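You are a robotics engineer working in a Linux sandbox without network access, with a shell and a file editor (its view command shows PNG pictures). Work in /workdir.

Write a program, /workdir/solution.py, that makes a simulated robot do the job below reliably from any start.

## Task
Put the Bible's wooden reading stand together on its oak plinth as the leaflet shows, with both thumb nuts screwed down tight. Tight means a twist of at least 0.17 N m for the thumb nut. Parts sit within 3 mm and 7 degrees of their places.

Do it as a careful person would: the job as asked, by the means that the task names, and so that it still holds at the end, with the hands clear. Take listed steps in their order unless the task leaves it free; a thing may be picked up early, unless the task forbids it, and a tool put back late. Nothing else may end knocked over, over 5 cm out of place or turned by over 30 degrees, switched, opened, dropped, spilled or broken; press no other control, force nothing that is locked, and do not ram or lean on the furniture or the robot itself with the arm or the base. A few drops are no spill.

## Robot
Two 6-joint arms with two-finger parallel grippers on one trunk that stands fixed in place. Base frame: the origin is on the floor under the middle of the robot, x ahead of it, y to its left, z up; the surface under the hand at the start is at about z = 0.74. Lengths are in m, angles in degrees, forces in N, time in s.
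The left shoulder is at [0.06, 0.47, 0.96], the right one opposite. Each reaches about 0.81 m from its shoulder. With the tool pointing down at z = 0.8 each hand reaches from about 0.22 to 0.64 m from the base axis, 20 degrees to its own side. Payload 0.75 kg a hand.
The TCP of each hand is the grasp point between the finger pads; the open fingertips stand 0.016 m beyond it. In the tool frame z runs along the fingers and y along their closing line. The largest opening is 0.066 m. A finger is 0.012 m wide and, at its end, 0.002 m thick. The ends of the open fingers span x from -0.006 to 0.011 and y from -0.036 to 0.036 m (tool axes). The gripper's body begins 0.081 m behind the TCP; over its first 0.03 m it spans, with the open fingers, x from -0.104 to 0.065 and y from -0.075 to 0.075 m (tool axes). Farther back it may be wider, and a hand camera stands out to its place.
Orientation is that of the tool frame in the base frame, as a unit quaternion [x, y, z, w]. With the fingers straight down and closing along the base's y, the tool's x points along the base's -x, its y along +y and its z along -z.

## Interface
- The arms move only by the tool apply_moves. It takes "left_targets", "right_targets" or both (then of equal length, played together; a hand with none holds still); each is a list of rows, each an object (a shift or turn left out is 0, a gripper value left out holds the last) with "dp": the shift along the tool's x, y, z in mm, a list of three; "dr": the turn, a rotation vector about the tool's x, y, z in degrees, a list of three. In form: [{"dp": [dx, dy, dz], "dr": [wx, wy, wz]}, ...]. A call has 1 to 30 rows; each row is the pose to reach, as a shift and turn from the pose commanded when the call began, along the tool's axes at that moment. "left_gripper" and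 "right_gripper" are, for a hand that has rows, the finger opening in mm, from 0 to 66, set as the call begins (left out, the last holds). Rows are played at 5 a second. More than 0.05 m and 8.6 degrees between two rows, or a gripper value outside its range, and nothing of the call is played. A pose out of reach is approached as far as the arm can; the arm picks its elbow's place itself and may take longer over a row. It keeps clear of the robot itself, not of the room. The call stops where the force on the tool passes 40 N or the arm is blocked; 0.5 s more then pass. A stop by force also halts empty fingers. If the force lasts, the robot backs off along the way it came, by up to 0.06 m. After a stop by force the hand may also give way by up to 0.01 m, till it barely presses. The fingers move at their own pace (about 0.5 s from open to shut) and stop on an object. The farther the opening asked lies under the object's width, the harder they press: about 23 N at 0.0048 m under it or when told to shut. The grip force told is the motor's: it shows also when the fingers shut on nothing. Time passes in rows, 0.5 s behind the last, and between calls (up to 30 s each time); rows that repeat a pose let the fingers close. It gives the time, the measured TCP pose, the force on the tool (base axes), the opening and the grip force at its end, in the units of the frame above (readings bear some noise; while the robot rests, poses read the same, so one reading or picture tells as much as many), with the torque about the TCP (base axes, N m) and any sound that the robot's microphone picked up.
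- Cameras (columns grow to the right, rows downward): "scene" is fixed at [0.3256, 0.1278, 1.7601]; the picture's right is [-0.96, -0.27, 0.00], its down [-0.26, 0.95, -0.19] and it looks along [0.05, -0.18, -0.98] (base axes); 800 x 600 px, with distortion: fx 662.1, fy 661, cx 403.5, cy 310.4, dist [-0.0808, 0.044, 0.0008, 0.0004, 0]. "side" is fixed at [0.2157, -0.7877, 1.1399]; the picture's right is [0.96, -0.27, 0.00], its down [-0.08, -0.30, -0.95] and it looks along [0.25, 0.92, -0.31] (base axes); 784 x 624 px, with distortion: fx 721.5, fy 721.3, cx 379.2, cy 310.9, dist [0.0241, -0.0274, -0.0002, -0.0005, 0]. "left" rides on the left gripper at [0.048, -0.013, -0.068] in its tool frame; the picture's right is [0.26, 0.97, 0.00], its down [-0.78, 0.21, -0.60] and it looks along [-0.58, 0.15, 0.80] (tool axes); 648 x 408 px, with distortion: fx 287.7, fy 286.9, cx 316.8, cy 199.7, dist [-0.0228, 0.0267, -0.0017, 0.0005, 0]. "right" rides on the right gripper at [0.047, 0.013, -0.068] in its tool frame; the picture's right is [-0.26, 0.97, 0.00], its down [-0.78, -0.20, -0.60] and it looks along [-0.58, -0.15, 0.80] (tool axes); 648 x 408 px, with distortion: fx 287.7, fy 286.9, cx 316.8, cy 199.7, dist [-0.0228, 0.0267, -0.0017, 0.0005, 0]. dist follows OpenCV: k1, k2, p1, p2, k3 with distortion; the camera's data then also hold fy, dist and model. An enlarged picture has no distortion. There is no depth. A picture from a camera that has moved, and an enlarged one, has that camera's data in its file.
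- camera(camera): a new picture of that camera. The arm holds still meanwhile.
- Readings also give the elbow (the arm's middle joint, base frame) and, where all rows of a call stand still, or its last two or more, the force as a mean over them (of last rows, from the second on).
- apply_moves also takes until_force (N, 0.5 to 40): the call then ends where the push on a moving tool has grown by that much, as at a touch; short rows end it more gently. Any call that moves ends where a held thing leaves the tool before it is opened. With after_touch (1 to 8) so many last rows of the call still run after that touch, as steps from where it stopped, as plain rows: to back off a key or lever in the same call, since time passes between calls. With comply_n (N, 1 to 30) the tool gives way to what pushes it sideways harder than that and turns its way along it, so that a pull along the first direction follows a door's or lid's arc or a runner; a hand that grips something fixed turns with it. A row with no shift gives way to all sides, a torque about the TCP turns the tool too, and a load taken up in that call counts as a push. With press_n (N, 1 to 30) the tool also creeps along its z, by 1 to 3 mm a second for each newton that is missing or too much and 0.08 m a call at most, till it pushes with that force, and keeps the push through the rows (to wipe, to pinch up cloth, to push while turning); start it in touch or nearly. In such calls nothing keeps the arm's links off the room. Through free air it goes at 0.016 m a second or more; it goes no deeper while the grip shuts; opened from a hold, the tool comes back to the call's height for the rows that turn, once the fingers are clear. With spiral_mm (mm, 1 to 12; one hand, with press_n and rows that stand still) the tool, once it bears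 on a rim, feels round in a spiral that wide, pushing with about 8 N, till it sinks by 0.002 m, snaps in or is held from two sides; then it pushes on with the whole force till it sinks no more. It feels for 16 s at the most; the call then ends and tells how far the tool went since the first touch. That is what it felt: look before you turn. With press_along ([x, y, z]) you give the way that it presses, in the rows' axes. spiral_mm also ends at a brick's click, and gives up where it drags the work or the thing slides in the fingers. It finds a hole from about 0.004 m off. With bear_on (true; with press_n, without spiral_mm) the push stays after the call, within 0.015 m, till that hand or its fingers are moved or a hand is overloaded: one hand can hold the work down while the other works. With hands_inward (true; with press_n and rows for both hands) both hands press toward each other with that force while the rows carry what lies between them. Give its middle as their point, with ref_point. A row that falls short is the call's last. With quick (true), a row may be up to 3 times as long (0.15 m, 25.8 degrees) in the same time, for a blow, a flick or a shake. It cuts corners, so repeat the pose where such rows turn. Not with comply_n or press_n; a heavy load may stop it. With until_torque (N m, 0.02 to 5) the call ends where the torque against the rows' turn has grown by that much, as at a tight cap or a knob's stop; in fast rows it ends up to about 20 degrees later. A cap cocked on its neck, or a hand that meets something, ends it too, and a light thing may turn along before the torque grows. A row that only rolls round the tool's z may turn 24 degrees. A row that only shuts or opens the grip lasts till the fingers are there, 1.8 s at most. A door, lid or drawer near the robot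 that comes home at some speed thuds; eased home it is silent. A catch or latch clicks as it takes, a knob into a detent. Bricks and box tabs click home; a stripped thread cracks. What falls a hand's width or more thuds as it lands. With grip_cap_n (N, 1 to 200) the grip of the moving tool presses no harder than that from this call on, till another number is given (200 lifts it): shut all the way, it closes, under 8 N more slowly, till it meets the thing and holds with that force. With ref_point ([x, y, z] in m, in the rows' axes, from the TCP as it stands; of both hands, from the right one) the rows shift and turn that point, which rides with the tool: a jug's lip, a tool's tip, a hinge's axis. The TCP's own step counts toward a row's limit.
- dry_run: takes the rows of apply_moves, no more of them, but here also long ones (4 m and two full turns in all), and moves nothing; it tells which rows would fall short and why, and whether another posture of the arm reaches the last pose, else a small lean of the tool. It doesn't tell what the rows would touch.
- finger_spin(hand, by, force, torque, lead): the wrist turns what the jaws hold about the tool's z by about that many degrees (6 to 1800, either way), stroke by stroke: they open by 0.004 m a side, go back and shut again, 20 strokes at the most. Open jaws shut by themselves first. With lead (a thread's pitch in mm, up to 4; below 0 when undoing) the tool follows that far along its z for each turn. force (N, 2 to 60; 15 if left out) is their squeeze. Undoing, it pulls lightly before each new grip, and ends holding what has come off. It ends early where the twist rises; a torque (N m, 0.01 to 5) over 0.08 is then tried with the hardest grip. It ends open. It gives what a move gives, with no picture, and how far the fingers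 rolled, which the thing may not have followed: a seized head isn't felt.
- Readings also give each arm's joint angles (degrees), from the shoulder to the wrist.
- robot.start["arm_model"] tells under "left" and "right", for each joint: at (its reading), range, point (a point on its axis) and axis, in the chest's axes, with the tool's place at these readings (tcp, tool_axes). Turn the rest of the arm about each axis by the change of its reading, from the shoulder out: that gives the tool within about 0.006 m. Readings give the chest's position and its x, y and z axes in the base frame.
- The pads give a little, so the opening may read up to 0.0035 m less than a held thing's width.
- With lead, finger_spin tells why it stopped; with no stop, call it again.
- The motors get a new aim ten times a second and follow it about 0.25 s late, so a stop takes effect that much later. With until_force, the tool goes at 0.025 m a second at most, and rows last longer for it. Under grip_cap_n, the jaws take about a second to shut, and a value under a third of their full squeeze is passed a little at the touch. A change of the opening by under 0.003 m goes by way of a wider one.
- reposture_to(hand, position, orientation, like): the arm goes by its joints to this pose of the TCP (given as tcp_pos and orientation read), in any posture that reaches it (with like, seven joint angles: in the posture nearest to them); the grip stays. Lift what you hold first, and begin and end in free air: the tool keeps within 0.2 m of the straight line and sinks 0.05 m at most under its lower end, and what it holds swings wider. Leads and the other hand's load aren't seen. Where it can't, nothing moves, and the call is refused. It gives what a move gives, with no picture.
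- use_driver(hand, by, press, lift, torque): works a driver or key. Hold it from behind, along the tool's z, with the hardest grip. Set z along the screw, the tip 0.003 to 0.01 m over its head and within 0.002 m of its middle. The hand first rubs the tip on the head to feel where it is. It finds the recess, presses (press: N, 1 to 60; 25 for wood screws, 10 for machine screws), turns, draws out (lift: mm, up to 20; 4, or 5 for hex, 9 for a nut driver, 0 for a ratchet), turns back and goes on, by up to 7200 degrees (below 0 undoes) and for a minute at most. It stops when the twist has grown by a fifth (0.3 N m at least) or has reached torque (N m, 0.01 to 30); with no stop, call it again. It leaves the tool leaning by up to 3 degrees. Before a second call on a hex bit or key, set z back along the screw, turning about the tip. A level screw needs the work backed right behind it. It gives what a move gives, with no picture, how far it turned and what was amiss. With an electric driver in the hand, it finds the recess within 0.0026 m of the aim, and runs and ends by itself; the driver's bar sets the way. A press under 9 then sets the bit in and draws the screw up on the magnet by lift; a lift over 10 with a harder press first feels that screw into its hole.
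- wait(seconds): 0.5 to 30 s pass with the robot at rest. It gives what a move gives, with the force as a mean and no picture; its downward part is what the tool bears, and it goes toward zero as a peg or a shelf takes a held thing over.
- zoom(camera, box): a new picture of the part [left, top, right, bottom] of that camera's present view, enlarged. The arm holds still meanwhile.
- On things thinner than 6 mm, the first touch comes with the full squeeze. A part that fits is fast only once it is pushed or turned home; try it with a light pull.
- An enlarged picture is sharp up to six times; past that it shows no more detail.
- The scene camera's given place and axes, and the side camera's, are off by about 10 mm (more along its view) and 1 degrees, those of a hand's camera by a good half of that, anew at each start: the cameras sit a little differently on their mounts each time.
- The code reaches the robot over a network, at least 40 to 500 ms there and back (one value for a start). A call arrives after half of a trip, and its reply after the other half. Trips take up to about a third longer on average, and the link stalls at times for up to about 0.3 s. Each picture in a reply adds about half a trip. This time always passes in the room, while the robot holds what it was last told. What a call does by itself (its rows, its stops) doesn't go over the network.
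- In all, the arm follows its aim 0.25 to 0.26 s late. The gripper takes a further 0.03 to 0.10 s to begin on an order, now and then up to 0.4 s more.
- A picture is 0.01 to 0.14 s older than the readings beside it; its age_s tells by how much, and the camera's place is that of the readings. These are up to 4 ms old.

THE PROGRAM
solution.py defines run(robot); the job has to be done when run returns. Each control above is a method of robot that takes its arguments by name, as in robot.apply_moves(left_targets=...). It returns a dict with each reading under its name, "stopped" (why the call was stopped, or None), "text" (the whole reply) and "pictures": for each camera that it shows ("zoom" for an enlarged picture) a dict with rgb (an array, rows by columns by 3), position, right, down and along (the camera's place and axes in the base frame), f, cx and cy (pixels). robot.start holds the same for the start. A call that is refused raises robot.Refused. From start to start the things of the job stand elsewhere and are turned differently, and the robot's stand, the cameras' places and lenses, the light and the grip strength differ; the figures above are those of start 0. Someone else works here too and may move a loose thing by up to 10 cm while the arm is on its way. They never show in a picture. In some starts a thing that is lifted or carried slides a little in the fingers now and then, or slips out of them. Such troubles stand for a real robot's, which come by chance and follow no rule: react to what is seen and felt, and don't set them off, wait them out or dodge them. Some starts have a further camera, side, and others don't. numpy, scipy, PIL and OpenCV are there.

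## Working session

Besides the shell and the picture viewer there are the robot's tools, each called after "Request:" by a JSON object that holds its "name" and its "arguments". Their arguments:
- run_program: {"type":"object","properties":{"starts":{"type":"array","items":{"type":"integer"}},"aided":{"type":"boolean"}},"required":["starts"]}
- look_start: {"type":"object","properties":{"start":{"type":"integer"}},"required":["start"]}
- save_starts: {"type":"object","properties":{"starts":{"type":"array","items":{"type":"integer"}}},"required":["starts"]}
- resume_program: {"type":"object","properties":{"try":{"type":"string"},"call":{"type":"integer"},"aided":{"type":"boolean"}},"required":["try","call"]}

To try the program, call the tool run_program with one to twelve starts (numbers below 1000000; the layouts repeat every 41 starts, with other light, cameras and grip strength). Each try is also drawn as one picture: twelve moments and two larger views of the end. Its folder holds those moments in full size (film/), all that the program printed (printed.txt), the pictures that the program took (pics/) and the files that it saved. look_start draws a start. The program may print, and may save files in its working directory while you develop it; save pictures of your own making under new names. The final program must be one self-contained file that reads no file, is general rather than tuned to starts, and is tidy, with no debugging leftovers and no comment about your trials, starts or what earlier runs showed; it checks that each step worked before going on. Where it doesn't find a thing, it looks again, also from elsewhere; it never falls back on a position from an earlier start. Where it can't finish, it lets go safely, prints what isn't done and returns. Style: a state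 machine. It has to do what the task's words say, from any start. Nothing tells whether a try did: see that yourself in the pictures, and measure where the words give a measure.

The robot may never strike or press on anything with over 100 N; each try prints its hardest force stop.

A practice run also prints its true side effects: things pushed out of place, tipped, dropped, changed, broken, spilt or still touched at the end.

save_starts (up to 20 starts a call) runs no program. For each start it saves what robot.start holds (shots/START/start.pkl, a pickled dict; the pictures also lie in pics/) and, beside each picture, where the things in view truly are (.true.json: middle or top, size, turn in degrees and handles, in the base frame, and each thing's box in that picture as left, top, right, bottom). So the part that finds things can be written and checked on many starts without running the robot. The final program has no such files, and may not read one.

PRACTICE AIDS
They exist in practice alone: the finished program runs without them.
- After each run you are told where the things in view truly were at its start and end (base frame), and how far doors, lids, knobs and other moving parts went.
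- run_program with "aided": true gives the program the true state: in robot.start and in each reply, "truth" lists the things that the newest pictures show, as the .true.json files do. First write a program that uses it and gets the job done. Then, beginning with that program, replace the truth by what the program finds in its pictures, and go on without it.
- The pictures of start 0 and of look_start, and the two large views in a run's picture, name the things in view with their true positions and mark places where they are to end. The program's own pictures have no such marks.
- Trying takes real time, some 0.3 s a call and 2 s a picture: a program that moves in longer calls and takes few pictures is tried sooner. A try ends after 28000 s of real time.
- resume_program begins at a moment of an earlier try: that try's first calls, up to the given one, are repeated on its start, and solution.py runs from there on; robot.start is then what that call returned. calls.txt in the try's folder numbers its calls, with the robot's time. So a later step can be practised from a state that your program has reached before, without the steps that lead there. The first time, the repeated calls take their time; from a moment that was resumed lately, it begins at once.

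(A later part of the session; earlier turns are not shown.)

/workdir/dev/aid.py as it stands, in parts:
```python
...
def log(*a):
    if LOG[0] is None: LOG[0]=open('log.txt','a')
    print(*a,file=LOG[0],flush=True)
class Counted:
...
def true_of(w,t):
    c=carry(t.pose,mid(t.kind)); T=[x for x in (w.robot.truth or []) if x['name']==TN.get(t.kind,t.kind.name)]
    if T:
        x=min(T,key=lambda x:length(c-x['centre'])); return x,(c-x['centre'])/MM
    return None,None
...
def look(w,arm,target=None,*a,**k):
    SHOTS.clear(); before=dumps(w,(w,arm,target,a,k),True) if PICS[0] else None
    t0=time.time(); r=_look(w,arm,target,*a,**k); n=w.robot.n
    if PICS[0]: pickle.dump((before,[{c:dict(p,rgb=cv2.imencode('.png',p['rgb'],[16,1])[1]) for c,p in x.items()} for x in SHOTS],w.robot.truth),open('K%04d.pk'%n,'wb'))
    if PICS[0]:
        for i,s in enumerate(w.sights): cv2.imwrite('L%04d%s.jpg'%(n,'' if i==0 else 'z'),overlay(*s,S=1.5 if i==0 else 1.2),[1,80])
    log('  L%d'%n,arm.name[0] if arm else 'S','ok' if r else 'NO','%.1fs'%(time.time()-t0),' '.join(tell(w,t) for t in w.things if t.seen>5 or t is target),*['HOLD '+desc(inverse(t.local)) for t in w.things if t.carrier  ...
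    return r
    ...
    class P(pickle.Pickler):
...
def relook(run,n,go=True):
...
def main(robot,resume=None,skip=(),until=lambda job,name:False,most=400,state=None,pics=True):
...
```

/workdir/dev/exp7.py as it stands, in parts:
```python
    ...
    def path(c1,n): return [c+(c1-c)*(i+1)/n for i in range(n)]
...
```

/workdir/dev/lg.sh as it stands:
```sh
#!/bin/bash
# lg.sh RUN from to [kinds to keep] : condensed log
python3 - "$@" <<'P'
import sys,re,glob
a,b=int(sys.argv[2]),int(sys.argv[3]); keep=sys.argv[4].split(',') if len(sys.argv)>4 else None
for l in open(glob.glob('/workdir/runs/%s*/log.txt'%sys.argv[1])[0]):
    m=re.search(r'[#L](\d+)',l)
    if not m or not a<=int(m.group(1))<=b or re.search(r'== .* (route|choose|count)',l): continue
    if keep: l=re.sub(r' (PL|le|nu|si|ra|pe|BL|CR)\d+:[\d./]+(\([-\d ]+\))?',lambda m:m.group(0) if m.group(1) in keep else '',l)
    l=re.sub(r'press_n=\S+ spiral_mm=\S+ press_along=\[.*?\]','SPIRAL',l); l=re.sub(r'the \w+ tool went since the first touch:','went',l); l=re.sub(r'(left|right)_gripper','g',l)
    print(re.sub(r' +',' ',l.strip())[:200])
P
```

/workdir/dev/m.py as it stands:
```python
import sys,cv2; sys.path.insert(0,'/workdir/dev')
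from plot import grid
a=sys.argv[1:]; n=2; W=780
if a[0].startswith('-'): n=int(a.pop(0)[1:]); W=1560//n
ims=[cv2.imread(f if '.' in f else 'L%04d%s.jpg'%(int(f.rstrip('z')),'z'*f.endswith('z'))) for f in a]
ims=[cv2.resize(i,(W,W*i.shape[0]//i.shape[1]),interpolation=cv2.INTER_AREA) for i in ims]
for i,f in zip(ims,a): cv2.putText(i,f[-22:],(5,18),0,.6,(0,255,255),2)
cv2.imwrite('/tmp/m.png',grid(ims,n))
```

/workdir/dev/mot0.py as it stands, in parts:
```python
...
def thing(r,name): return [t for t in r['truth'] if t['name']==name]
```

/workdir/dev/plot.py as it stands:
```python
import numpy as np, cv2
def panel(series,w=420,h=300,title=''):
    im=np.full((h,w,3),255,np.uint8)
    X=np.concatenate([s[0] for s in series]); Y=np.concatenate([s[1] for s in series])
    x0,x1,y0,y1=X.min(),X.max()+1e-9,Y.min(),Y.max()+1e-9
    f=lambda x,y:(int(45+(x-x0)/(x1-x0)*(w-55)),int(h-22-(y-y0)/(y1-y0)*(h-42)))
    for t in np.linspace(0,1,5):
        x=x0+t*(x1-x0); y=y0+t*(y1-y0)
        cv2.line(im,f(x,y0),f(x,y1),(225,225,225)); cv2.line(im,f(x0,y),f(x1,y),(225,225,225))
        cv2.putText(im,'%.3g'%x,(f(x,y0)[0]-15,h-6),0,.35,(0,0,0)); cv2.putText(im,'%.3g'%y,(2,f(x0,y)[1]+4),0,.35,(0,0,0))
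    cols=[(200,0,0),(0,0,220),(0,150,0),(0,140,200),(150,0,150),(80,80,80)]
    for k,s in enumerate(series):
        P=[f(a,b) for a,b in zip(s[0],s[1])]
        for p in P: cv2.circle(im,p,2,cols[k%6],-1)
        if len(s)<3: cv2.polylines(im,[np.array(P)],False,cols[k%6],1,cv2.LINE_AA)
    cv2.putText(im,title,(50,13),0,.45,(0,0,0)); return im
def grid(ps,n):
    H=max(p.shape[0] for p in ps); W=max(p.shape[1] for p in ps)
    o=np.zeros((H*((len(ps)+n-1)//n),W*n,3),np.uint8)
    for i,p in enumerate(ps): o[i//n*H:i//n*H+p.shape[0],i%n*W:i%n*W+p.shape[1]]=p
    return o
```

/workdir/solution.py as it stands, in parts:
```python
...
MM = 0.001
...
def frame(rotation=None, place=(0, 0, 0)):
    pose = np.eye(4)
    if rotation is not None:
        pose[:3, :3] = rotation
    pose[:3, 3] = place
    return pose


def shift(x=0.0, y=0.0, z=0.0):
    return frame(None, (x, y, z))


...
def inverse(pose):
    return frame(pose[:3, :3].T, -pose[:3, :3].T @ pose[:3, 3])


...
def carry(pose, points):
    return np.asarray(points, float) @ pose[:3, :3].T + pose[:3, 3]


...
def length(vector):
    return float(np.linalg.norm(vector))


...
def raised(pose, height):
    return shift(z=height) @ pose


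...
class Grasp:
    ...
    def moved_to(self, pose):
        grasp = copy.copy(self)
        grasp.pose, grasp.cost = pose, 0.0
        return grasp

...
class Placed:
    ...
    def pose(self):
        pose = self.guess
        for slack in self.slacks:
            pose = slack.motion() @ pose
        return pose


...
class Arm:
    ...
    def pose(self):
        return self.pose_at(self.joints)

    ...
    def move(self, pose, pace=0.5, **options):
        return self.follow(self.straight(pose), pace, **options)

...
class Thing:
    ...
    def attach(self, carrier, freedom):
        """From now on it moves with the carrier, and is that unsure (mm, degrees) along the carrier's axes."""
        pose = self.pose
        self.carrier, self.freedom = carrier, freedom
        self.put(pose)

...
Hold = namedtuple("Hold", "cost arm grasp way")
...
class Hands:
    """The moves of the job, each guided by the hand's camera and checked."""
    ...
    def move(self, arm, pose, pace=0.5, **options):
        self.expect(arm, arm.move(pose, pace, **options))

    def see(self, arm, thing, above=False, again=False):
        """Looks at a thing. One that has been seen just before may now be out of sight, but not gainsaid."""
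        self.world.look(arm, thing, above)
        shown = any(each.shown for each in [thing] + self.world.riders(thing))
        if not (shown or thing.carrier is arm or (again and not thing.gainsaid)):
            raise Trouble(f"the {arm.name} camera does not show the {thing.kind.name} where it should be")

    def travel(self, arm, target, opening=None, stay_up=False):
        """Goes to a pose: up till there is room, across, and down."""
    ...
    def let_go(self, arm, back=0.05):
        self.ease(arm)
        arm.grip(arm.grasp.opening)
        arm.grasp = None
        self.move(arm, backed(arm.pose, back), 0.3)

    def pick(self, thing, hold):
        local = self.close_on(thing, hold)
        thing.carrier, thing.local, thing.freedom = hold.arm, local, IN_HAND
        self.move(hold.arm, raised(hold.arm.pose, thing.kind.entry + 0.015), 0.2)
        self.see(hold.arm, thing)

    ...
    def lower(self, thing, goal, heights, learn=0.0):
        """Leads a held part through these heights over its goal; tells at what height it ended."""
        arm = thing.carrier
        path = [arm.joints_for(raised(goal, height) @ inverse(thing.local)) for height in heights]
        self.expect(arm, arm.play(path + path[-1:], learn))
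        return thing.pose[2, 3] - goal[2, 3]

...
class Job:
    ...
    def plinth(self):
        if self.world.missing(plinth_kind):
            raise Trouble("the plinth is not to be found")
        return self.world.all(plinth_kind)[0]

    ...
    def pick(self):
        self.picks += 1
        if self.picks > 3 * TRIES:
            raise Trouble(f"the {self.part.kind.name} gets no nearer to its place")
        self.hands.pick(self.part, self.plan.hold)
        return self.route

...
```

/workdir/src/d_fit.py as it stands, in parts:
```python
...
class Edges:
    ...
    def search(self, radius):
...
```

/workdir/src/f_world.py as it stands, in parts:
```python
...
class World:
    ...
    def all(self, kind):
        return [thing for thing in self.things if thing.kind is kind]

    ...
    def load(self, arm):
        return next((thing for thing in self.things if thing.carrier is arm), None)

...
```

```bash
cd /workdir; cat dev/lib.py; cat dev/exp9.py
```

```text
import glob,pickle,sys,os
sys.path.insert(0,'/workdir/dev')
exec(''.join(open(f).read() for f in sorted(glob.glob('/workdir/src/[a-z]_*.py'))))
from plot import panel,grid
np.set_printoptions(precision=3,suppress=True,linewidth=200)
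def overlay(view,bodies,S=2,peaks=True,crop=False,gamma=.8):
    im=cv2.resize((255*(view.rgb[:,:,::-1]/255)**gamma).astype(np.uint8),None,fx=S,fy=S,interpolation=cv2.INTER_CUBIC)
    e=Edges(view,bodies,[],4)
    ag=(e.strengths*np.exp(-.5*(e.offsets/1.5)**2)).max(1) if len(e.points) else []
    for p,a in zip(e.pixels,ag):
        q=((p+.5)*S-.5)*16
        cv2.circle(im,(int(q[0]),int(q[1])),18,(255,60,0) if a>.4 else (0,0,255),-1,cv2.LINE_AA,4)
    if crop and len(e.points):
        lo=np.maximum((e.pixels.min(0)-15)*S,0).astype(int); hi=((e.pixels.max(0)+15)*S).astype(int); im=im[lo[1]:hi[1],lo[0]:hi[0]]
    return im
def load(f): return pickle.load(open(f,'rb'))[0]
def desc(T): return 'p%s r%s'%((T[:3,3]*1000).round(1),(turn_vector(T[:3,:3])/DEG).round(2))
def loadpng(f):
    import json
    p=json.load(open(f[:-4]+'.json')); p['rgb']=cv2.imread(f)[:,:,::-1]; return p
def ortho(view,T,xr,yr,S=6,step=10,gamma=.8):
    xs=np.arange(xr[0]*S,xr[1]*S)/S; ys=np.arange(yr[1]*S,yr[0]*S,-1)/S
    X,Y=np.meshgrid(xs,ys); pts=carry(T,np.stack([X,Y,0*X],-1)*MM)
    o=np.ascontiguousarray((255*(view.sample(view.project(pts))[:,:,::-1]/255)**gamma).astype(np.uint8)); g=o.copy()
    for x in range(-300,301,step):
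        cv2.line(g,((x-xr[0])*S,0),((x-xr[0])*S,9999),(255,0,0),1); cv2.line(g,(0,(yr[1]-x)*S),(9999,(yr[1]-x)*S),(255,0,0),1)
    o=cv2.addWeighted(o,.65,g,.35,0)
    for x in range(-300,301,step):
        cv2.putText(o,str(x),((x-xr[0])*S+2,12),0,.4,(0,0,160)); cv2.putText(o,str(x),(2,(yr[1]-x)*S-2),0,.4,(0,0,160))
    return o
def rays(view,step=2):
    u,v=np.meshgrid(np.arange(0,view.size[0],step),np.arange(0,view.size[1],step))
    K=np.array([[view.focal[0],0,view.centre[0]],[0,view.focal[1],view.centre[1]],[0,0,1]])
    n=cv2.undistortPoints(np.stack([u,v],-1).reshape(-1,1,2).astype(float),K,view.distortion).reshape(-1,2)
    return carry(view.pose,np.c_[n,np.ones(len(n))]),u.shape
def tint(view,bodies,S=1):
    t,sh=rays(view); r,m,n=cast(view.pose[:3,3],t,bodies); m=m.reshape(sh)
    im=overlay(view,bodies,S=S,gamma=.6); m=cv2.resize(m.astype(np.uint8),im.shape[1::-1],interpolation=cv2.INTER_NEAREST)
    im[m==BLACK]=im[m==BLACK]*.7+(0,0,70); return im
def toolR(yaw=0,tilt=0,az=0):
    return turn(tilt*DEG*np.array([np.sin(az*DEG),-np.cos(az*DEG),0]))@about_z(yaw*DEG)@DOWN
def truth(r,name): return [t for t in r['truth'] if t['name']==name]
def tpose(t,foot=True): return flat_pose(*t['centre'][:2],t['foot_top_z'][0] if foot else t['centre'][2],t['yaw']*DEG)
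import sys; sys.path.insert(0,'/workdir/dev')
from aid import *
def run(robot):
    w=world(robot,37); R,L=w.right,w.left
    L.follow([L.joints_for(frame(toolR(0),[.3,.5,1.02]))])
    R.follow([R.joints_for(frame(toolR(0),[.36,-.2,.95]))]); print(w.calibrate(R)); w.look(R,50)
    P=get(w,'plinth')[0]; le=get(w,'ledge')[0]
    G=toolG((0,0,18.5),-EZ,-EY)
    print(R.joints_for(le.pose@G)/DEG)
    R.follow([R.joints_for(raised(le.pose@G,.06))]); w.look(R)
    R.move(raised(le.pose@G,.02),opening=.056); w.look(R)
    zoom(robot,R,'zl',[200,60,460,224])
    R.move(le.pose@G); settle_at(R,le.pose@G,1); w.look(R)
    R.grip(0); print(err(R,le.pose@G)); le.attach(R,(1.5,1,1.5),(1,2,1)); le.local[1,3]=0; w.look(R)
    R.move(raised(R.pose,.07)); w.look(R)
    tgt=lambda h:raised(P.pose@shift(0,-.058,.018),h*MM)@inverse(le.local)
    R.move(tgt(45)); w.look(R)
    R.move(tgt(33)); w.look(R)
    for h in(31,29.5,28): R.play([R.joints_for(tgt(h))]*2); print(h,err(R,tgt(h)))
    w.look(R); settle_at(R,tgt(28))
    for h in(24,18,10,2,-2,-4): R.play([R.joints_for(tgt(h))]*2); print(h,err(R,tgt(h)))
    w.look(R); print(desc(inverse(P.pose)@le.pose))
    R.grip(.056); le.attach(P,(1,1,3),(1,1,1)); R.move(raised(R.pose,.06)); w.look(R); print(desc(le.local))
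    nut=min(get(w,'nut'),key=lambda t:t.pose[1,3])
    def NG(T,yaw=20): return frame(toolR(yaw),T[:3,3]+[0,0,.019])
    R.follow([R.joints_for(raised(NG(nut.pose),.06))],opening=.046); w.look(R)
    R.move(raised(NG(nut.pose),.02)); w.look(R); zoom(robot,R,'zn',[220,40,420,166])
    R.move(NG(nut.pose)); settle_at(R,NG(nut.pose),.6); w.look(R)
    R.grip(0); nut.attach(R,(1.5,1,1.5),(1,2,0)); nut.local[1,3]=0; w.look(R); print(err(R,NG(nut.pose)))
    R.move(raised(R.pose,.07)); w.look(R); zoom(robot,R,'zn2',[220,60,420,186])
    def tgt(h):
        Rm=toolR(20); p=carry(P.pose,(.102,-.058,.044+h*MM)); return frame(Rm,p-Rm@nut.local[:3,3])
    R.move(tgt(20)); w.look(R); R.move(tgt(7)); w.look(R); zoom(robot,R,'zn3',[220,60,420,186])
    for h in(5,3.5,2): R.play([R.joints_for(tgt(h))]*2); print(h,err(R,tgt(h)))
    w.look(R); settle_at(R,tgt(2))
    for h in(0,-2,-4,-6): R.play([R.joints_for(tgt(h))]*2); print(h,err(R,tgt(h)))
    w.look(R); zoom(robot,R,'zn4',[220,60,420,186]); print(desc(inverse(P.pose)@nut.pose))
    for i in range(3):
        r=robot.finger_spin(hand='right',by=1800,force=15,torque=.25,lead=1.0); R.take(r); R.forget_command()
        print('\n'.join(l for l in r['text'].split('\n') if not l.startswith(('left','chest')))[:900]); print(err(R,tgt(0)))
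        nut.attach(P,(1,1,4),(1,1,0)); w.look(R); print(desc(nut.local))
    R.move(raised(R.pose,.08))
```

```bash
cd /workdir; cp solution.py /workdir/dev/fallback_033.py; cat > dev/exp10.py <<'P'
import sys; sys.path.insert(0,'/workdir/dev')
from aid import *
_insert=Hands.insert
def rel(w,thing,plinth):
    x,_=true_of(w,thing); p,_=true_of(w,plinth)
    if not (x and p): return ''
    return 'TRUE %s'%(carry(inverse(frame(plinth.pose[:3,:3],p['centre'])),x['centre'])/MM+[0,0,22]).round(1)
def ends(thing,plinth): return (carry(inverse(plinth.pose)@thing.pose,[(-.085,0,0),(.085,0,0)])/MM).round(1).tolist()
def insert(self,thing,plinth,seat):
    if thing.kind is rail_kind:
        w=self.world; arm,entry=thing.carrier,thing.kind.entry
        self.travel(arm,raised(plinth.pose@seat,entry+.02)@inverse(thing.local)); self.see(arm,plinth,True)
        top=seat[2,3]>.11
        for a,release in ([(0,0),(1,0),(-1,0),(2,0),(-2,0),(3,1),(-3,0),(1.5,0),(-1.5,1)] if top else [(0,0),(2,0),(-2,1),(3.5,0)]):
            self.move(arm,raised(plinth.pose@seat,entry+.009)@inverse(thing.local),.3); self.see(arm,plinth,True,again=True)
            goal=plinth.pose@shift(a*MM)@seat
            log('   #%d TRIAL'%w.robot.n,a,'before',ends(thing,plinth),rel(w,thing,plinth))
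            for height in (6,4.5,3,2.5,2,2):
                self.lower(thing,goal,[entry+height*MM],.6)
                if height<=3 and length(thing.pose[:2,3]-goal[:2,3])<.7*MM: break
            tr=[]
            for t in np.arange(entry+2*MM,0,-7*MM):
                b=max(t-7*MM,-2.5*MM); h=self.lower(thing,goal,np.linspace(t,b,4)[1:]); tr.append((round(b/MM),((inverse(plinth.pose)@thing.pose)[:3,3]-seat[:3,3]).round(4)/MM))
                if h>b+5*MM: break
            log('   #%d TRIAL'%w.robot.n,a,*['%d:%s'%x for x in tr])
            w.look(arm,thing,True); log('   #%d TRIAL'%w.robot.n,a,'down',ends(thing,plinth),rel(w,thing,plinth))
            if release:
                g=arm.grasp.moved_to(inverse(thing.local)); thing.attach(plinth,((2,2,4),(3,3,1))); self.let_go(arm); w.look(arm,thing,True)
                log('   #%d TRIAL'%w.robot.n,a,'released',ends(thing,plinth),rel(w,thing,plinth))
                self.pick(thing,Hold(0,arm,g,np.eye(4)))
            else:
                self.move(arm,raised(arm.pose,goal[2,3]+entry+.009-thing.pose[2,3]),.25)
    return _insert(self,thing,plinth,seat)
Hands.insert=insert
def run(robot):
    main(robot,skip=(1,2,8,9),until=lambda j,n:n=='search' and j.troubles>2)
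P
cp dev/exp10.py solution.py
```

```text
(no output)
```

Request:
{"name": "run_program", "arguments": {"starts": [3,35], "aided": true}}

```text
start 3: the program ran to its end; ended at 800 s after 663 calls; force stops 0; side effects: none; picture: runs/034_start3/film.png
truly, at the start (base frame, m): oak plinth middle [0.602, -0.185, 0.762], turned -86.0 degrees; notched side middle [0.582, 0.092, 0.816], turned -99.0 degrees; page peg middle [0.563, 0.161, 0.775], turned -99.0 degrees; notched side middle [0.573, 0.033, 0.816], turned -99.0 degrees; page peg middle [0.619, 0.152, 0.775], turned -99.0 degrees; round rail middle [0.357, 0.066, 0.76], turned -82.0 degrees; round rail middle [0.405, 0.072, 0.76], turned -82.0 degrees; round rail middle [0.333, -0.073, 0.748], turned -69.0 degrees; ledge bar middle [0.424, -0.21, 0.747], turned -81.0 degrees; thumb nut middle [0.313, -0.094, 0.747], turned -108.0 degrees; thumb nut middle [0.327, -0.176, 0.747], turned 117.0 degrees; bread table middle [0.39, 0.51, 0.758], turned -94.0 degrees; lampstand middle [0.39, 0.44, 0.767], turned -84.0 degrees; tabernacle base middle [0.545, 0.537, 0.749], turned -90.0 degrees; basin foot middle [0.39, 0.375, 0.754], turned -90.0 degrees; rail cradle middle [0.405, 0.072, 0.75], turned -82.0 degrees
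truly, at the end (base frame, m): oak plinth middle [0.451, -0.277, 0.762], turned -87.0 degrees; notched side middle [0.476, -0.36, 0.817], turned -87.0 degrees; page peg middle [0.563, 0.162, 0.775], turned -99.0 degrees; notched side middle [0.467, -0.19, 0.817], turned -87.0 degrees; page peg middle [0.618, 0.153, 0.775], turned -100.0 degrees; round rail middle [0.51, -0.273, 0.863], turned 93.0 degrees; round rail middle [0.476, -0.275, 0.829], turned -87.0 degrees; round rail middle [0.443, -0.276, 0.795], turned -87.0 degrees; ledge bar middle [0.394, -0.28, 0.766], turned 93.0 degrees; thumb nut middle [0.313, -0.094, 0.747], turned -108.0 degrees; thumb nut middle [0.382, -0.103, 0.747], turned 104.0 degrees; bread table middle [0.39, 0.51, 0.758], turned -94.0 degrees; lampstand middle [0.39, 0.44, 0.767], turned -84.0 degrees; basin foot middle [0.39, 0.375, 0.754], turned -90.0 degrees; tabernacle base middle [0.545, 0.537, 0.749], turned -90.0 degrees; bronze altar middle [0.353, 0.309, 0.758], turned -97.0 degrees
The reading stand is together.

start 35: the program ran to its end; ended at 895 s after 695 calls; force stops 0; side effects: none; picture: runs/034_start35/film.png
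truly, at the start (base frame, m): oak plinth middle [0.565, -0.06, 0.762], turned -90.0 degrees; notched side middle [0.591, 0.19, 0.816], turned -90.0 degrees; page peg middle [0.562, 0.255, 0.775], turned -90.0 degrees; notched side middle [0.591, 0.13, 0.816], turned -90.0 degrees; page peg middle [0.618, 0.255, 0.775], turned -90.0 degrees; round rail middle [0.337, 0.269, 0.748], turned 72.0 degrees; round rail middle [0.455, -0.092, 0.748], turned -90.0 degrees; round rail middle [0.365, -0.094, 0.748], turned 82.0 degrees; ledge bar middle [0.425, -0.06, 0.747], turned -88.0 degrees; thumb nut middle [0.367, 0.095, 0.747], turned 98.0 degrees; thumb nut middle [0.301, 0.12, 0.747], turned 172.0 degrees; rail cradle middle [0.42, 0.195, 0.75], turned -90.0 degrees; bronze altar middle [0.353, 0.409, 0.758], turned -97.0 degrees; wash basin middle [0.427, 0.409, 0.757], turned -90.0 degrees; basin rest middle [0.427, 0.409, 0.747], turned -90.0 degrees; pillar middle [0.504, 0.409, 0.786], turned -90.0 degrees
truly, at the end (base frame, m): oak plinth middle [0.416, -0.225, 0.762], turned -92.0 degrees; notched side middle [0.433, -0.311, 0.817], turned -92.0 degrees; page peg middle [0.562, 0.256, 0.775], turned -90.0 degrees; notched side middle [0.44, -0.141, 0.817], turned -92.0 degrees; page peg middle [0.618, 0.256, 0.775], turned -90.0 degrees; round rail middle [0.475, -0.228, 0.863], turned -92.0 degrees; round rail middle [0.408, -0.224, 0.795], turned -92.0 degrees; round rail middle [0.441, -0.226, 0.829], turned 88.0 degrees; ledge bar middle [0.358, -0.223, 0.766], turned 88.0 degrees; thumb nut middle [0.367, 0.095, 0.747], turned 98.0 degrees; thumb nut middle [0.301, 0.12, 0.747], turned 172.0 degrees; lampstand middle [0.39, 0.54, 0.767], turned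 -84.0 degrees; bread table middle [0.39, 0.61, 0.758], turned -94.0 degrees; basin foot middle [0.39, 0.475, 0.754], turned -90.0 degrees; bronze altar middle [0.353, 0.409, 0.758], turned -97.0 degrees; wash basin middle [0.427, 0.409, 0.757], turned -90.0 degrees
The reading stand is together.
```

```bash
cd /workdir/runs; for r in 034_start3 034_start35; do grep -E "TRIAL|TROUBLE|insert ra" $r/log.txt | sed 's/  */ /g'; done
```

```text
== #270 359s/295s insert ra
 #277 TRIAL 0 before [[-86.1, -8.6, 83.8], [83.9, -8.0, 84.4]] TRUE [-1.4 -7.9 84. ]
 #284 TRIAL 0 15:[ 0.9 0.1 14.9] 8:[0.5 0.3 8.7] 1:[0.9 0.6 1.8] -2:[0.7 0.8 0.1]
 #286 TRIAL 0 down [[-84.5, -8.5, 53.5], [85.5, -8.7, 53.7]] TRUE [-0.5 -9. 55. ]
 #290 TRIAL 2 before [[-83.8, -10.8, 82.9], [86.2, -9.5, 84.0]] TRUE [ 0.5 -10. 84. ]
 #298 TRIAL 2 15:[ 2.2 1.2 16.5] 8:[1.9 0.8 9.6] 1:[1.7 1.8 3.2] -2:[ 1.5 1.8 -0.1]
 #300 TRIAL 2 down [[-84.0, -7.6, 53.8], [86.0, -7.9, 54.2]] TRUE [ 0.6 -8. 55. ]
 #304 TRIAL -2 before [[-84.9, -9.4, 85.5], [85.1, -8.9, 86.0]] TRUE [-0.5 -9. 86. ]
 #311 TRIAL -2 15:[-2.7 -1.1 16.1] 8:[-2.8 -0.9 9.6] 1:[-3.3 -0.8 8.8]
 #313 TRIAL -2 down [[-88.1, -10.1, 62.3], [81.9, -10.2, 63.8]] TRUE [-3.5 -9.8 64. ]
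 #318 TRIAL -2 released [[-88.1, -10.2, 62.6], [81.9, -10.1, 63.7]] TRUE [ -3.6 -10.8 65. ]
 #329 TRIAL 3.5 before [[-84.7, -8.3, 84.3], [85.3, -8.2, 82.9]] TRUE [-0.4 -8. 84. ]
 #337 TRIAL 3.5 15:[ 2.2 0.2 16.4] 8:[ 2.2 -0. 9.5] 1:[ 2.3 -0.5 3. ] -2:[ 2.2 -0. 0.1]
 #339 TRIAL 3.5 down [[-82.8, -9.0, 53.0], [87.2, -9.1, 54.9]] TRUE [ 1.5 -9.1 55. ]
== #375 474s/418s insert ra
 #383 TRIAL 0 before [[-85.9, 25.4, 120.7], [84.1, 24.7, 120.6]] TRUE [ -1.7 25.1 122. ]
 #390 TRIAL 0 15:[ 0.3 -0.4 14.6] 8:[0.2 0.6 8.4] 1:[-0.4 0.7 2. ] -2:[ 0.4 0.6 -1.2]
 #392 TRIAL 0 down [[-84.8, 25.3, 86.7], [85.2, 25.5, 87.2]] TRUE [-0.8 25.1 89. ]
 #396 TRIAL 2 before [[-84.8, 23.0, 116.3], [85.2, 24.5, 116.5]] TRUE [ -0.8 23.1 118. ]
 #406 TRIAL 2 15:[ 1.5 2.5 18.5] 8:[ 1.7 1.3 11.6] 1:[1. 1.3 4.7] -2:[ 0.7 1.7 -0.1]
 #408 TRIAL 2 down [[-84.0, 26.5, 87.9], [86.0, 26.2, 87.9]] TRUE [-0.7 26.1 90. ]
 #412 TRIAL -2 before [[-84.7, 26.5, 118.7], [85.3, 26.7, 118.6]] TRUE [ -1.7 26.1 121. ]
 #420 TRIAL -2 15:[-1.7 1.3 17.3] 8:[-1.5 0.3 8.9] 1:[-3. 0.7 7.8]
 #422 TRIAL -2 down [[-88.2, 25.5, 95.7], [81.8, 24.8, 96.6]] TRUE [-4.8 24.3 99. ]
 #427 TRIAL -2 released [[-86.8, 24.1, 95.2], [83.1, 23.7, 96.0]] TRUE [-3.8 23.2 98. ]
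 #439 TRIAL 3.5 before [[-84.8, 24.2, 119.5], [85.2, 23.8, 117.0]] TRUE [ -1.8 23.1 120. ]
 #447 TRIAL 3.5 15:[ 3.8 -0.8 15.4] 8:[ 3.5 -0.1 8.7] 1:[3.8 0.2 1.9] -2:[ 3.5 0.4 -1.4]
 #449 TRIAL 3.5 down [[-81.7, 25.7, 87.0], [88.3, 25.3, 86.8]] TRUE [ 1.3 25. 89. ]
== #482 593s/535s insert ra
 #491 TRIAL 0 before [[84.9, 60.4, 151.9], [-85.1, 59.6, 151.9]] TRUE [ 0. 59.1 154. ]
 #498 TRIAL 0 15:[-0.2 -0. 16.5] 8:[-1. 0.6 9.5] 1:[-0.4 0.1 2.9] -2:[-0. 0.4 -0.1]
 #500 TRIAL 0 down [[84.0, 59.8, 122.1], [-86.0, 59.2, 121.6]] TRUE [ 0.1 58.1 124. ]
 #504 TRIAL 1 before [[83.5, 57.5, 152.4], [-86.5, 57.5, 150.1]] TRUE [ -0.1 57.1 153. ]
 #511 TRIAL 1 15:[ 2. -1.3 14.6] 8:[ 1.9 -1.2 8.9] 1:[1. 1.5 7.6]
 #513 TRIAL 1 down [[84.8, 60.5, 131.6], [-85.2, 59.6, 129.3]] TRUE [ 2.1 59. 132. ]
 #517 TRIAL -1 before [[86.0, 56.0, 150.9], [-84.0, 56.8, 148.9]] TRUE [ 2.9 55.9 151. ]
 #527 TRIAL -1 15:[-1.1 -0.4 17.8] 8:[-0.8 -0.1 9.7] 1:[-0.4 0.2 4.7] -2:[-0.6 0.8 0.5]
 #529 TRIAL -1 down [[83.9, 60.1, 124.1], [-86.1, 59.6, 121.9]] TRUE [ 1.1 59. 125. ]
 #533 TRIAL 2 before [[83.9, 58.8, 150.9], [-86.1, 58.7, 151.3]] TRUE [ 1.9 58. 153. ]
 #539 TRIAL 2 15:[ 1. 0.4 17. ] 8:[ 0.9 0.8 10.7] 1:[0.3 1.7 8.1]
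 #541 TRIAL 2 down [[85.2, 60.6, 132.5], [-84.8, 60.2, 128.1]] TRUE [ 3. 58.9 132. ]
 #545 TRIAL -2 before [[83.6, 60.7, 151.4], [-86.4, 60.3, 153.2]] TRUE [ 2.1 59. 154. ]
 #554 TRIAL -2 15:[-2.7 0.8 15.5] 8:[-2.5 1.4 8.5] 1:[-2.1 1.2 2.4] -2:[-2. 1.4 -0.8]
 #556 TRIAL -2 down [[82.7, 60.7, 123.3], [-87.2, 60.3, 119.6]] TRUE [ 1. 59. 123.]
 #560 TRIAL 3 before [[84.4, 60.2, 151.4], [-85.6, 59.5, 153.5]] TRUE [ 3.1 58.9 154. ]
 #569 TRIAL 3 15:[ 1.8 0.3 16.1] 8:[ 1.8 -0.1 10.3] 1:[1.3 1.9 8. ]
 #571 TRIAL 3 down [[86.0, 60.8, 131.0], [-84.0, 60.0, 129.7]] TRUE [ 4. 58.9 132. ]
 #576 TRIAL 3 released [[90.5, 58.9, 127.2], [-79.5, 57.7, 132.0]] TRUE [ 4.9 56.8 133. ]
 #587 TRIAL -3 before [[82.2, 57.7, 150.8], [-87.8, 56.9, 150.7]] TRUE [ -1.2 56.1 152. ]
 #595 TRIAL -3 15:[-1.6 0.7 18. ] 8:[-1.6 0.4 12.1] 1:[-2. 0.8 4.3] -2:[-2.4 0.9 2.2]
 #597 TRIAL -3 down [[82.4, 60.2, 124.7], [-87.6, 60.1, 123.7]] TRUE [ -1.9 59.2 126. ]
 #601 TRIAL 1.5 before [[85.4, 60.3, 154.5], [-84.6, 59.4, 154.4]] TRUE [ 2. 59. 156.]
 #607 TRIAL 1.5 15:[ 2. -0.7 15.1] 8:[ 1.5 -0.1 8.7] 1:[-0.3 1.9 8.4]
 #609 TRIAL 1.5 down [[84.6, 61.2, 129.6], [-85.4, 60.4, 131.0]] TRUE [ 1.1 60. 132. ]
 #613 TRIAL -1.5 before [[85.0, 59.2, 150.2], [-85.0, 58.6, 150.8]] TRUE [ 2. 58. 152.]
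 #621 TRIAL -1.5 15:[-1.7 -0.2 17. ] 8:[-1.9 0.6 10.4] 1:[-1.8 1.3 3.8] -2:[-1.7 1.4 -0.3]
 #623 TRIAL -1.5 down [[82.7, 60.8, 121.9], [-87.3, 60.0, 122.1]] TRUE [ -1. 59.1 123. ]
 #628 TRIAL -1.5 released [[85.5, 60.8, 118.0], [-84.5, 60.2, 122.1]] TRUE [ 0.1 59.1 123. ]
== #288 423s/349s insert ra
 #295 TRIAL 0 before [[-85.8, -6.6, 82.2], [84.2, -7.2, 83.4]] TRUE [-0.7 -8. 84. ]
 #303 TRIAL 0 15:[ 0.2 0.3 15.6] 8:[0.3 0.3 8.6] 1:[-0. 0.8 1.8] -2:[-0.5 1.1 -0.6]
 #305 TRIAL 0 down [[-86.0, -7.8, 52.2], [84.0, -8.4, 55.6]] TRUE [-0.7 -9. 55. ]
 #309 TRIAL 2 before [[-85.3, -8.7, 85.0], [84.7, -8.1, 84.2]] TRUE [-0.7 -9. 85. ]
 #317 TRIAL 2 15:[ 1.6 1.3 16.8] 8:[ 1. 1.4 10.1] 1:[1.6 0.9 3.2] -2:[1.6 0.4 0.1]
 #319 TRIAL 2 down [[-84.0, -7.7, 52.3], [86.0, -8.5, 55.7]] TRUE [ 1.3 -9. 55. ]
 #323 TRIAL -2 before [[-85.4, -10.0, 83.6], [84.6, -9.7, 83.9]] TRUE [ -0.6 -11. 84. ]
 #330 TRIAL -2 15:[-4.2 -0.3 15.9] 8:[-5. 0. 9.5] 1:[-4.4 0.6 5.4] -2:[-4.5 0.6 3.6]
 #332 TRIAL -2 down [[-89.0, -9.7, 61.8], [80.9, -7.6, 56.5]] TRUE [-4.7 -9.2 60. ]
 #337 TRIAL -2 released [[-84.6, -7.5, 53.3], [85.4, -7.5, 54.6]] TRUE [ 0.3 -8. 55. ]
 #348 TRIAL 3.5 before [[-86.6, -8.0, 86.3], [83.4, -7.1, 87.1]] TRUE [-1.7 -8.1 85. ]
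 #354 TRIAL 3.5 15:[ 3.5 -0.6 15.4] 8:[ 2.4 -0.6 11. ] 1:[-0.6 -0.2 9. ]
 #356 TRIAL 3.5 down [[-85.7, -9.6, 61.3], [84.3, -9.5, 65.3]] TRUE [ -0.7 -10. 64. ]
== #392 535s/464s insert ra
 #401 TRIAL 0 before [[84.8, 25.7, 119.9], [-85.1, 25.8, 115.7]] TRUE [ 5.1 25.2 119. ]
 #410 TRIAL 0 15:[-0.5 0.6 17.7] 8:[-0.4 0.3 10.2] 1:[-4.7 -0.2 8.4]
 #412 TRIAL 0 down [[80.8, 25.1, 99.2], [-89.2, 24.8, 95.8]] TRUE [ 0.2 24. 98. ]
 #416 TRIAL 2 before [[84.2, 25.7, 115.7], [-85.8, 25.1, 118.2]] TRUE [ 4.1 24.2 118. ]
 #423 TRIAL 2 15:[-1. 0.8 16.7] 8:[-0.5 0.7 11.5] 1:[-4.4 0.4 8.5]
 #425 TRIAL 2 down [[81.0, 25.8, 96.5], [-89.0, 25.6, 96.8]] TRUE [ 0.2 24. 99. ]
 #429 TRIAL -2 before [[82.3, 27.7, 119.2], [-87.7, 27.2, 119.4]] TRUE [ 3. 26.1 121. ]
 #437 TRIAL -2 15:[-4.2 0.2 17.6] 8:[-4.4 0.4 9.7] 1:[-4.2 0.3 3.9] -2:[-3.4 1. 0.1]
 #439 TRIAL -2 down [[81.5, 26.6, 91.1], [-88.5, 26.2, 88.0]] TRUE [ 1.1 25.1 90. ]
 #444 TRIAL -2 released [[85.4, 26.3, 85.0], [-84.6, 25.9, 87.2]] TRUE [ 1.1 25.1 89. ]
 #456 TRIAL 3.5 before [[82.4, 26.2, 119.6], [-87.6, 26.0, 118.9]] TRUE [ 0.1 25. 121. ]
 #462 TRIAL 3.5 15:[ 4.1 0.3 14.4] 8:[ 3.4 -0.7 8.4] 1:[-1. -0.5 7.5]
 #464 TRIAL 3.5 down [[83.8, 24.9, 96.4], [-86.2, 24.5, 96.6]] TRUE [ 1.2 23.1 98. ]
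== #517 694s/609s insert ra
 #524 TRIAL 0 before [[83.7, 60.9, 151.3], [-86.3, 60.9, 154.4]] TRUE [ -0. 59. 151.]
 #531 TRIAL 0 15:[-0.6 0.3 16.6] 8:[-1.6 1.8 9.6] 1:[-0.5 1.7 2.5] -2:[-1.6 3. 2. ]
 #533 TRIAL 0 down [[83.7, 61.8, 123.0], [-86.3, 61.9, 123.4]] TRUE [ -0.1 60. 123. ]
 #537 TRIAL 1 before [[84.2, 60.5, 151.9], [-85.8, 60.3, 153.4]] TRUE [ -0.1 59. 151. ]
 #544 TRIAL 1 15:[ 0.1 1.1 16.5] 8:[-0.1 1.5 9.2] 1:[-0.4 1.5 2.7] -2:[-0.9 2.9 1.3]
 #546 TRIAL 1 down [[83.8, 61.7, 121.8], [-86.2, 61.9, 123.6]] TRUE [ -0.1 60. 123. ]
 #550 TRIAL -1 before [[83.4, 61.2, 152.4], [-86.6, 60.7, 153.4]] TRUE [ -1.1 59. 152. ]
 #559 TRIAL -1 15:[-1. 1.9 16.8] 8:[-1.5 0.9 9.6] 1:[-1.2 1.5 4.7] -2:[-1.1 1.9 0.8]
 #561 TRIAL -1 down [[83.4, 60.5, 122.0], [-86.6, 60.4, 123.5]] TRUE [ -0.1 59. 123. ]
 #565 TRIAL 2 before [[85.2, 60.7, 152.3], [-84.8, 61.2, 152.5]] TRUE [ 1. 59.1 152. ]
 #572 TRIAL 2 15:[ 1.8 -0.3 15.4] 8:[ 2.4 -0.6 8.7] 1:[2.5 1.3 3. ] -2:[2.5 1.4 0.6]
 #574 TRIAL 2 down [[86.8, 60.2, 122.0], [-83.2, 60.5, 123.8]] TRUE [ 1.9 59.1 123. ]
 #578 TRIAL -2 before [[85.8, 59.6, 154.1], [-84.2, 59.5, 154.0]] TRUE [ 1. 58.1 154. ]
 #584 TRIAL -2 15:[-2.8 -0.8 16.5] 8:[-3.2 -0.6 10.7] 1:[-4.3 1.8 9.9]
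 #586 TRIAL -2 down [[80.3, 60.0, 131.3], [-89.7, 60.7, 133.3]] TRUE [ -5. 58.9 132. ]
 #590 TRIAL 3 before [[84.7, 58.8, 150.7], [-85.3, 57.6, 149.4]] TRUE [ 0.1 57. 150. ]
 #600 TRIAL 3 15:[ 2. 1.5 17.7] 8:[ 2.4 0.9 11.4] 1:[1.7 1.8 4.4] -2:[1.9 1.4 1.2]
 #602 TRIAL 3 down [[86.8, 60.4, 123.1], [-83.2, 60.8, 123.8]] TRUE [ 2.9 59.1 123. ]
 #607 TRIAL 3 released [[85.6, 60.4, 118.1], [-84.4, 60.6, 121.4]] TRUE [ 1. 59.1 123. ]
 #618 TRIAL -3 before [[84.8, 60.1, 154.8], [-85.2, 60.4, 155.2]] TRUE [ 1. 59.1 154. ]
 #626 TRIAL -3 15:[-4.5 0.6 17.4] 8:[-4.5 1.3 11. ] 1:[-5.5 3.2 10.3]
 #628 TRIAL -3 down [[79.5, 61.2, 131.7], [-90.5, 62.0, 132.8]] TRUE [ -4. 59.9 132. ]
 #632 TRIAL 1.5 before [[83.7, 59.6, 153.6], [-86.3, 59.9, 154.2]] TRUE [ 0. 58. 153.]
 #639 TRIAL 1.5 15:[ 1.7 -0.4 13.2] 8:[1.5 1.4 8.7] 1:[1.6 1.8 1.9] -2:[0.3 2.3 1.2]
 #641 TRIAL 1.5 down [[85.2, 61.6, 121.7], [-84.8, 61.1, 123.8]] TRUE [ 0.9 60.1 123. ]
 #645 TRIAL -1.5 before [[86.5, 60.1, 151.8], [-83.5, 59.2, 151.2]] TRUE [ 2. 58.1 151. ]
 #652 TRIAL -1.5 15:[-1.7 -0.6 16.1] 8:[-2.1 -0. 8.7] 1:[-1.4 1.4 3. ] -2:[-2. 1.6 1. ]
 #654 TRIAL -1.5 down [[83.0, 60.8, 121.8], [-86.9, 60.7, 123.8]] TRUE [ -1.1 59. 123. ]
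 #659 TRIAL -1.5 released [[83.8, 59.9, 115.4], [-86.1, 59.8, 120.7]] TRUE [ -0.1 59. 123. ]
```

```bash
cd /workdir/runs/034_start35; ../../dev/lg.sh 034_start35 375 412 PL,ra,si | grep -v "^#"; python3 ../../dev/m.py -2 401 401z ../034_start3/L0533.jpg ../034_start3/L0533z.jpg
```

```text
L381 r ok 1.8s PL317:0.73/1.0(-0 3 0) si103:0.85/1.0(-0 3 0) si56:0.81/0.9(-0 2 -0) ra198:0.60/0.7(-0 3 -1)
== #381 520s/455s check ra
== #381 520s/456s approach ra r[0 0 2 t0 c0.5]
L384 r ok 0.6s ra140:0.83/0.7(-0 4 0)
== #384 526s/459s pick ra
L386 r ok 0.6s ra125:0.91/0.7(-2 4 0)
L392 r ok 0.7s ra39:0.97/0.6(-1 4 2) HOLD p[3.5 0.2 9.3] r[ -0.61 179.63 0.1 ]
== #392 535s/464s insert ra
L398 r ok 2.4s PL268:0.74/0.9(-0 3 0) si61:0.79/1.0(0 3 0) si18:0.74/0.9(-0 3 -0) ra39:0.78/0.8(1 8 -2) ra166:0.60/0.7(-0 3 -1) HOLD p[3.5 0.2 9.6] r[ -0.45 179.96 0.09]
L401 r ok 2.3s PL262:0.76/0.9(-0 3 0) si64:0.79/1.0(0 3 0) si18:0.82/0.9(-0 3 -0) ra38:0.78/0.8(1 8 -1) ra160:0.60/0.7(-0 3 -2) HOLD p[3.3 0.1 8.7] r[ -0.5 178.54 0.07]
L412 r ok 2.9s PL244:0.75/0.9(-0 3 0) si54:0.82/1.0(0 3 0) si22:0.62/1.0(0 2 -1) ra38:0.80/0.7(1 7 -0) ra148:0.62/0.8(0 2 -2) HOLD p[3.1 0.1 8.6] r[ -0.44 177.1 0.07]
```

View /tmp/m.png

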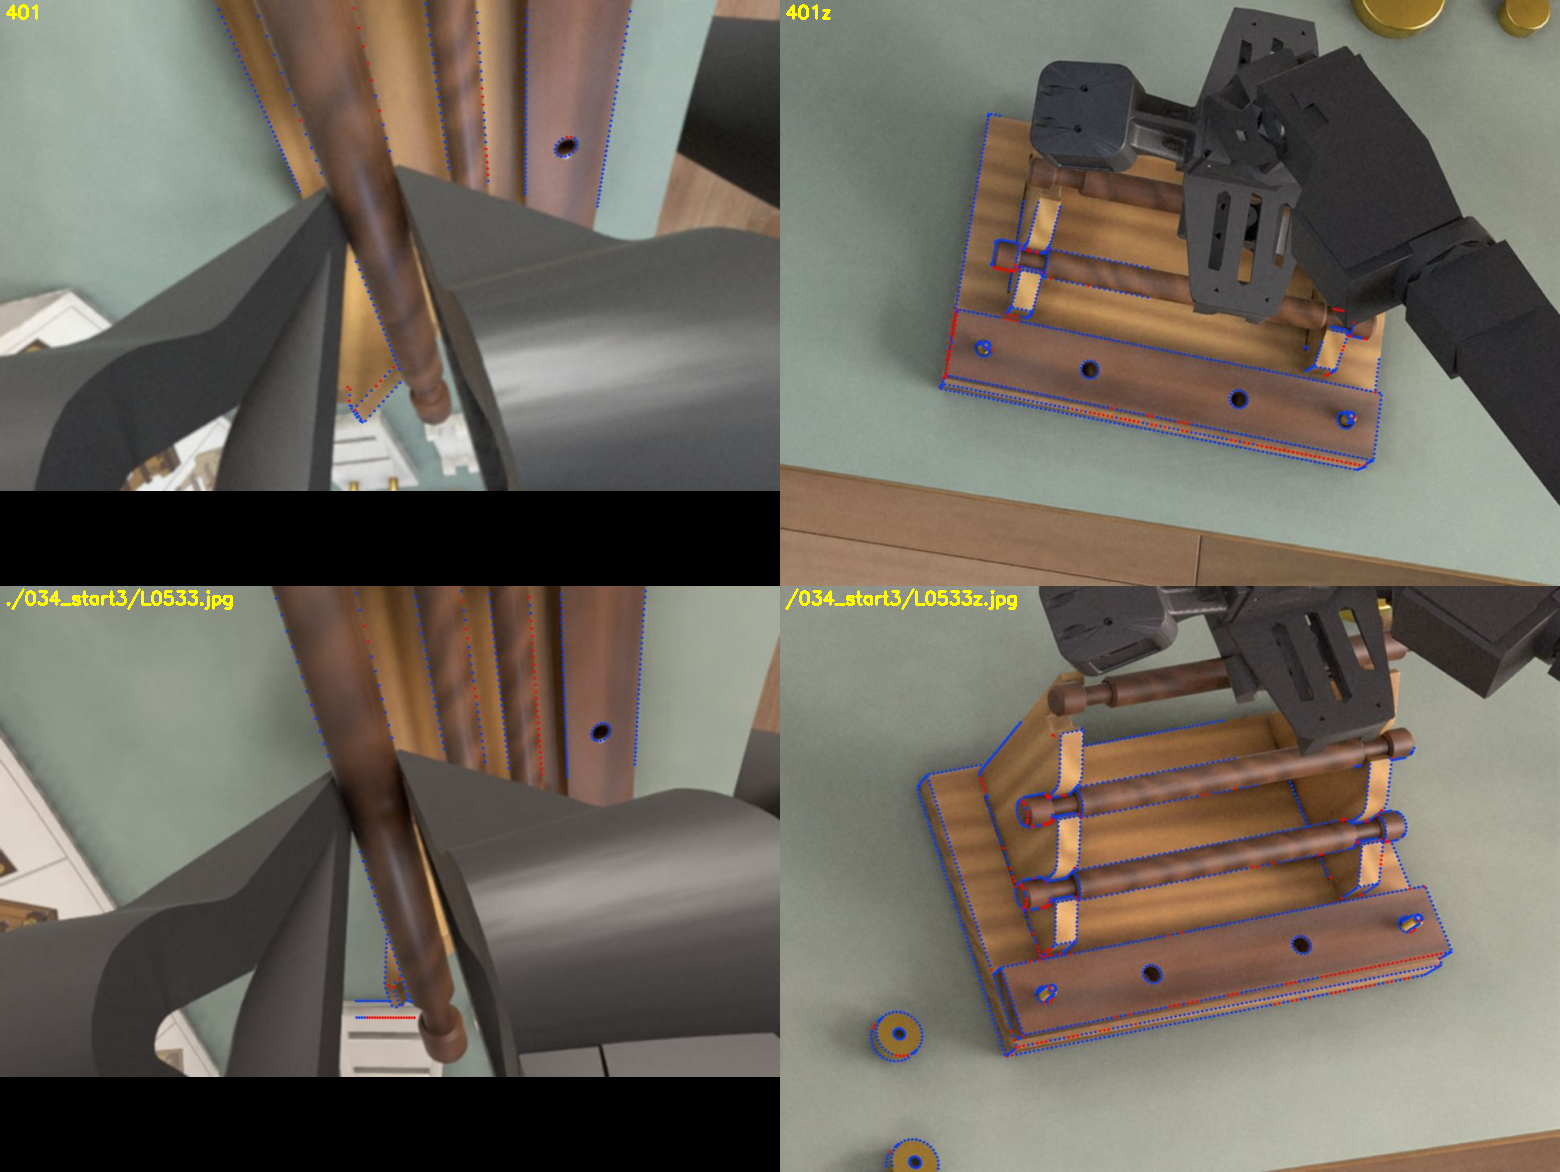

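```bash
cd /workdir/dev; cat ed.py; cat batch.py; cat > t15.py <<'P'
from aid import *
import re
def one(run,n):
    out=sys.stdout; sys.stdout=io.StringIO(); w,arm,t=relook(run,n); sys.stdout=out
    thing=w.load(arm) or t; P=w.all(plinth_kind)[0]
    x,_=true_of(w,thing); p,_=true_of(w,P)
    tr=carry(inverse(frame(P.pose[:3,:3],p['centre'])),x['centre'])/MM+[0,0,22]
    e=carry(inverse(P.pose)@thing.pose,[(-.085,0,0),(.085,0,0)])/MM
    return e.mean(0)-tr,e[1,2]-e[0,2],thing
for run in sys.argv[1:]:
    E=[]
    for l in open(glob.glob('/workdir/runs/%s*/log.txt'%run)[0]):
        m=re.search(r'#(\d+) TRIAL (\S+) (before|released)',l)
        if m:
            d,t,th=one(run,int(m.group(1))); print(m.group(1),m.group(3),d.round(1),'%.1f'%t,'%d %.2f'%(th.seen,th.support))
            if m.group(3)=='before': E.append(d)
    print(run,'mean',np.mean(E,0),'sd',np.std(E,0))
P
(./py t15.py 034_start3/ 2>&1 | tail -1) & ./py t15.py 034_start35 | tail -1; wait
```

```text
import glob
def sub(*pairs):
    """edits whichever src file holds the text; (start,end) replaces a span; failures are told, the rest goes on"""
    if len(pairs)%2: pairs=pairs[1:]
    for a,b in zip(pairs[::2],pairs[1::2]):
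        key=a[0] if isinstance(a,tuple) else a
        F={f:open(f).read() for f in glob.glob('/workdir/src/[a-z]_*.py')}
        n=sum(s.count(key) for s in F.values())
        if n!=1: print('EDIT FAILED',n,repr(key[:90])); continue
        f,s=next((f,s) for f,s in F.items() if key in s)
        if isinstance(a,tuple):
            i=s.index(key); j=s.find(a[1],i+1) if a[1] else len(s)
            if j<0: print('EDIT FAILED no end',repr(a[1])); continue
            s=s[:i]+b+s[j:]
        else: s=s.replace(a,b)
        open(f,'w').write(s)
from aid import *
import aid,collections
S=collections.defaultdict(list); step=int(sys.argv[1])
for run in sys.argv[2:]:
  for f in sorted(glob.glob('/workdir/runs/%s/K*.pk'%run))[::step]:
    n=int(f[-7:-3]); w,arm,target=relook(run,n,False)
    if arm is None: continue
    a,k=loads(w.robot,pickle.load(open(f,'rb'))[0])[3:]
    aid.LOG[0]=open('/dev/null','w'); w.look(arm,target,*a,**k)
    P=w.all(plinth_kind); ref=true_of(w,P[0])[1] if P and P[0].shown and P[0].seen>60 else None
    for t in w.things:
        if t.seen>12 and t.kind in NEEDED:
            d=true_of(w,t)[1]
            S[AB[t.kind]+('H' if t.held else '')].append((t.support,t.shown,np.nan if ref is None or d is None or not t.shown else length((d-ref)[:2])))
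for k in sorted(S):
    a=np.array(S[k],float); e=a[:,2][~np.isnan(a[:,2])]
    print(k,len(a),'sup %.2f shown %.2f'%(a[:,0].mean(),a[:,1].mean()),'err',np.percentile(e,[50,90]).round(1) if len(e) else '')
IndexError: list index out of range
034_start35 mean [-1.451  1.279  0.091] sd [1.916 0.432 1.126]
```

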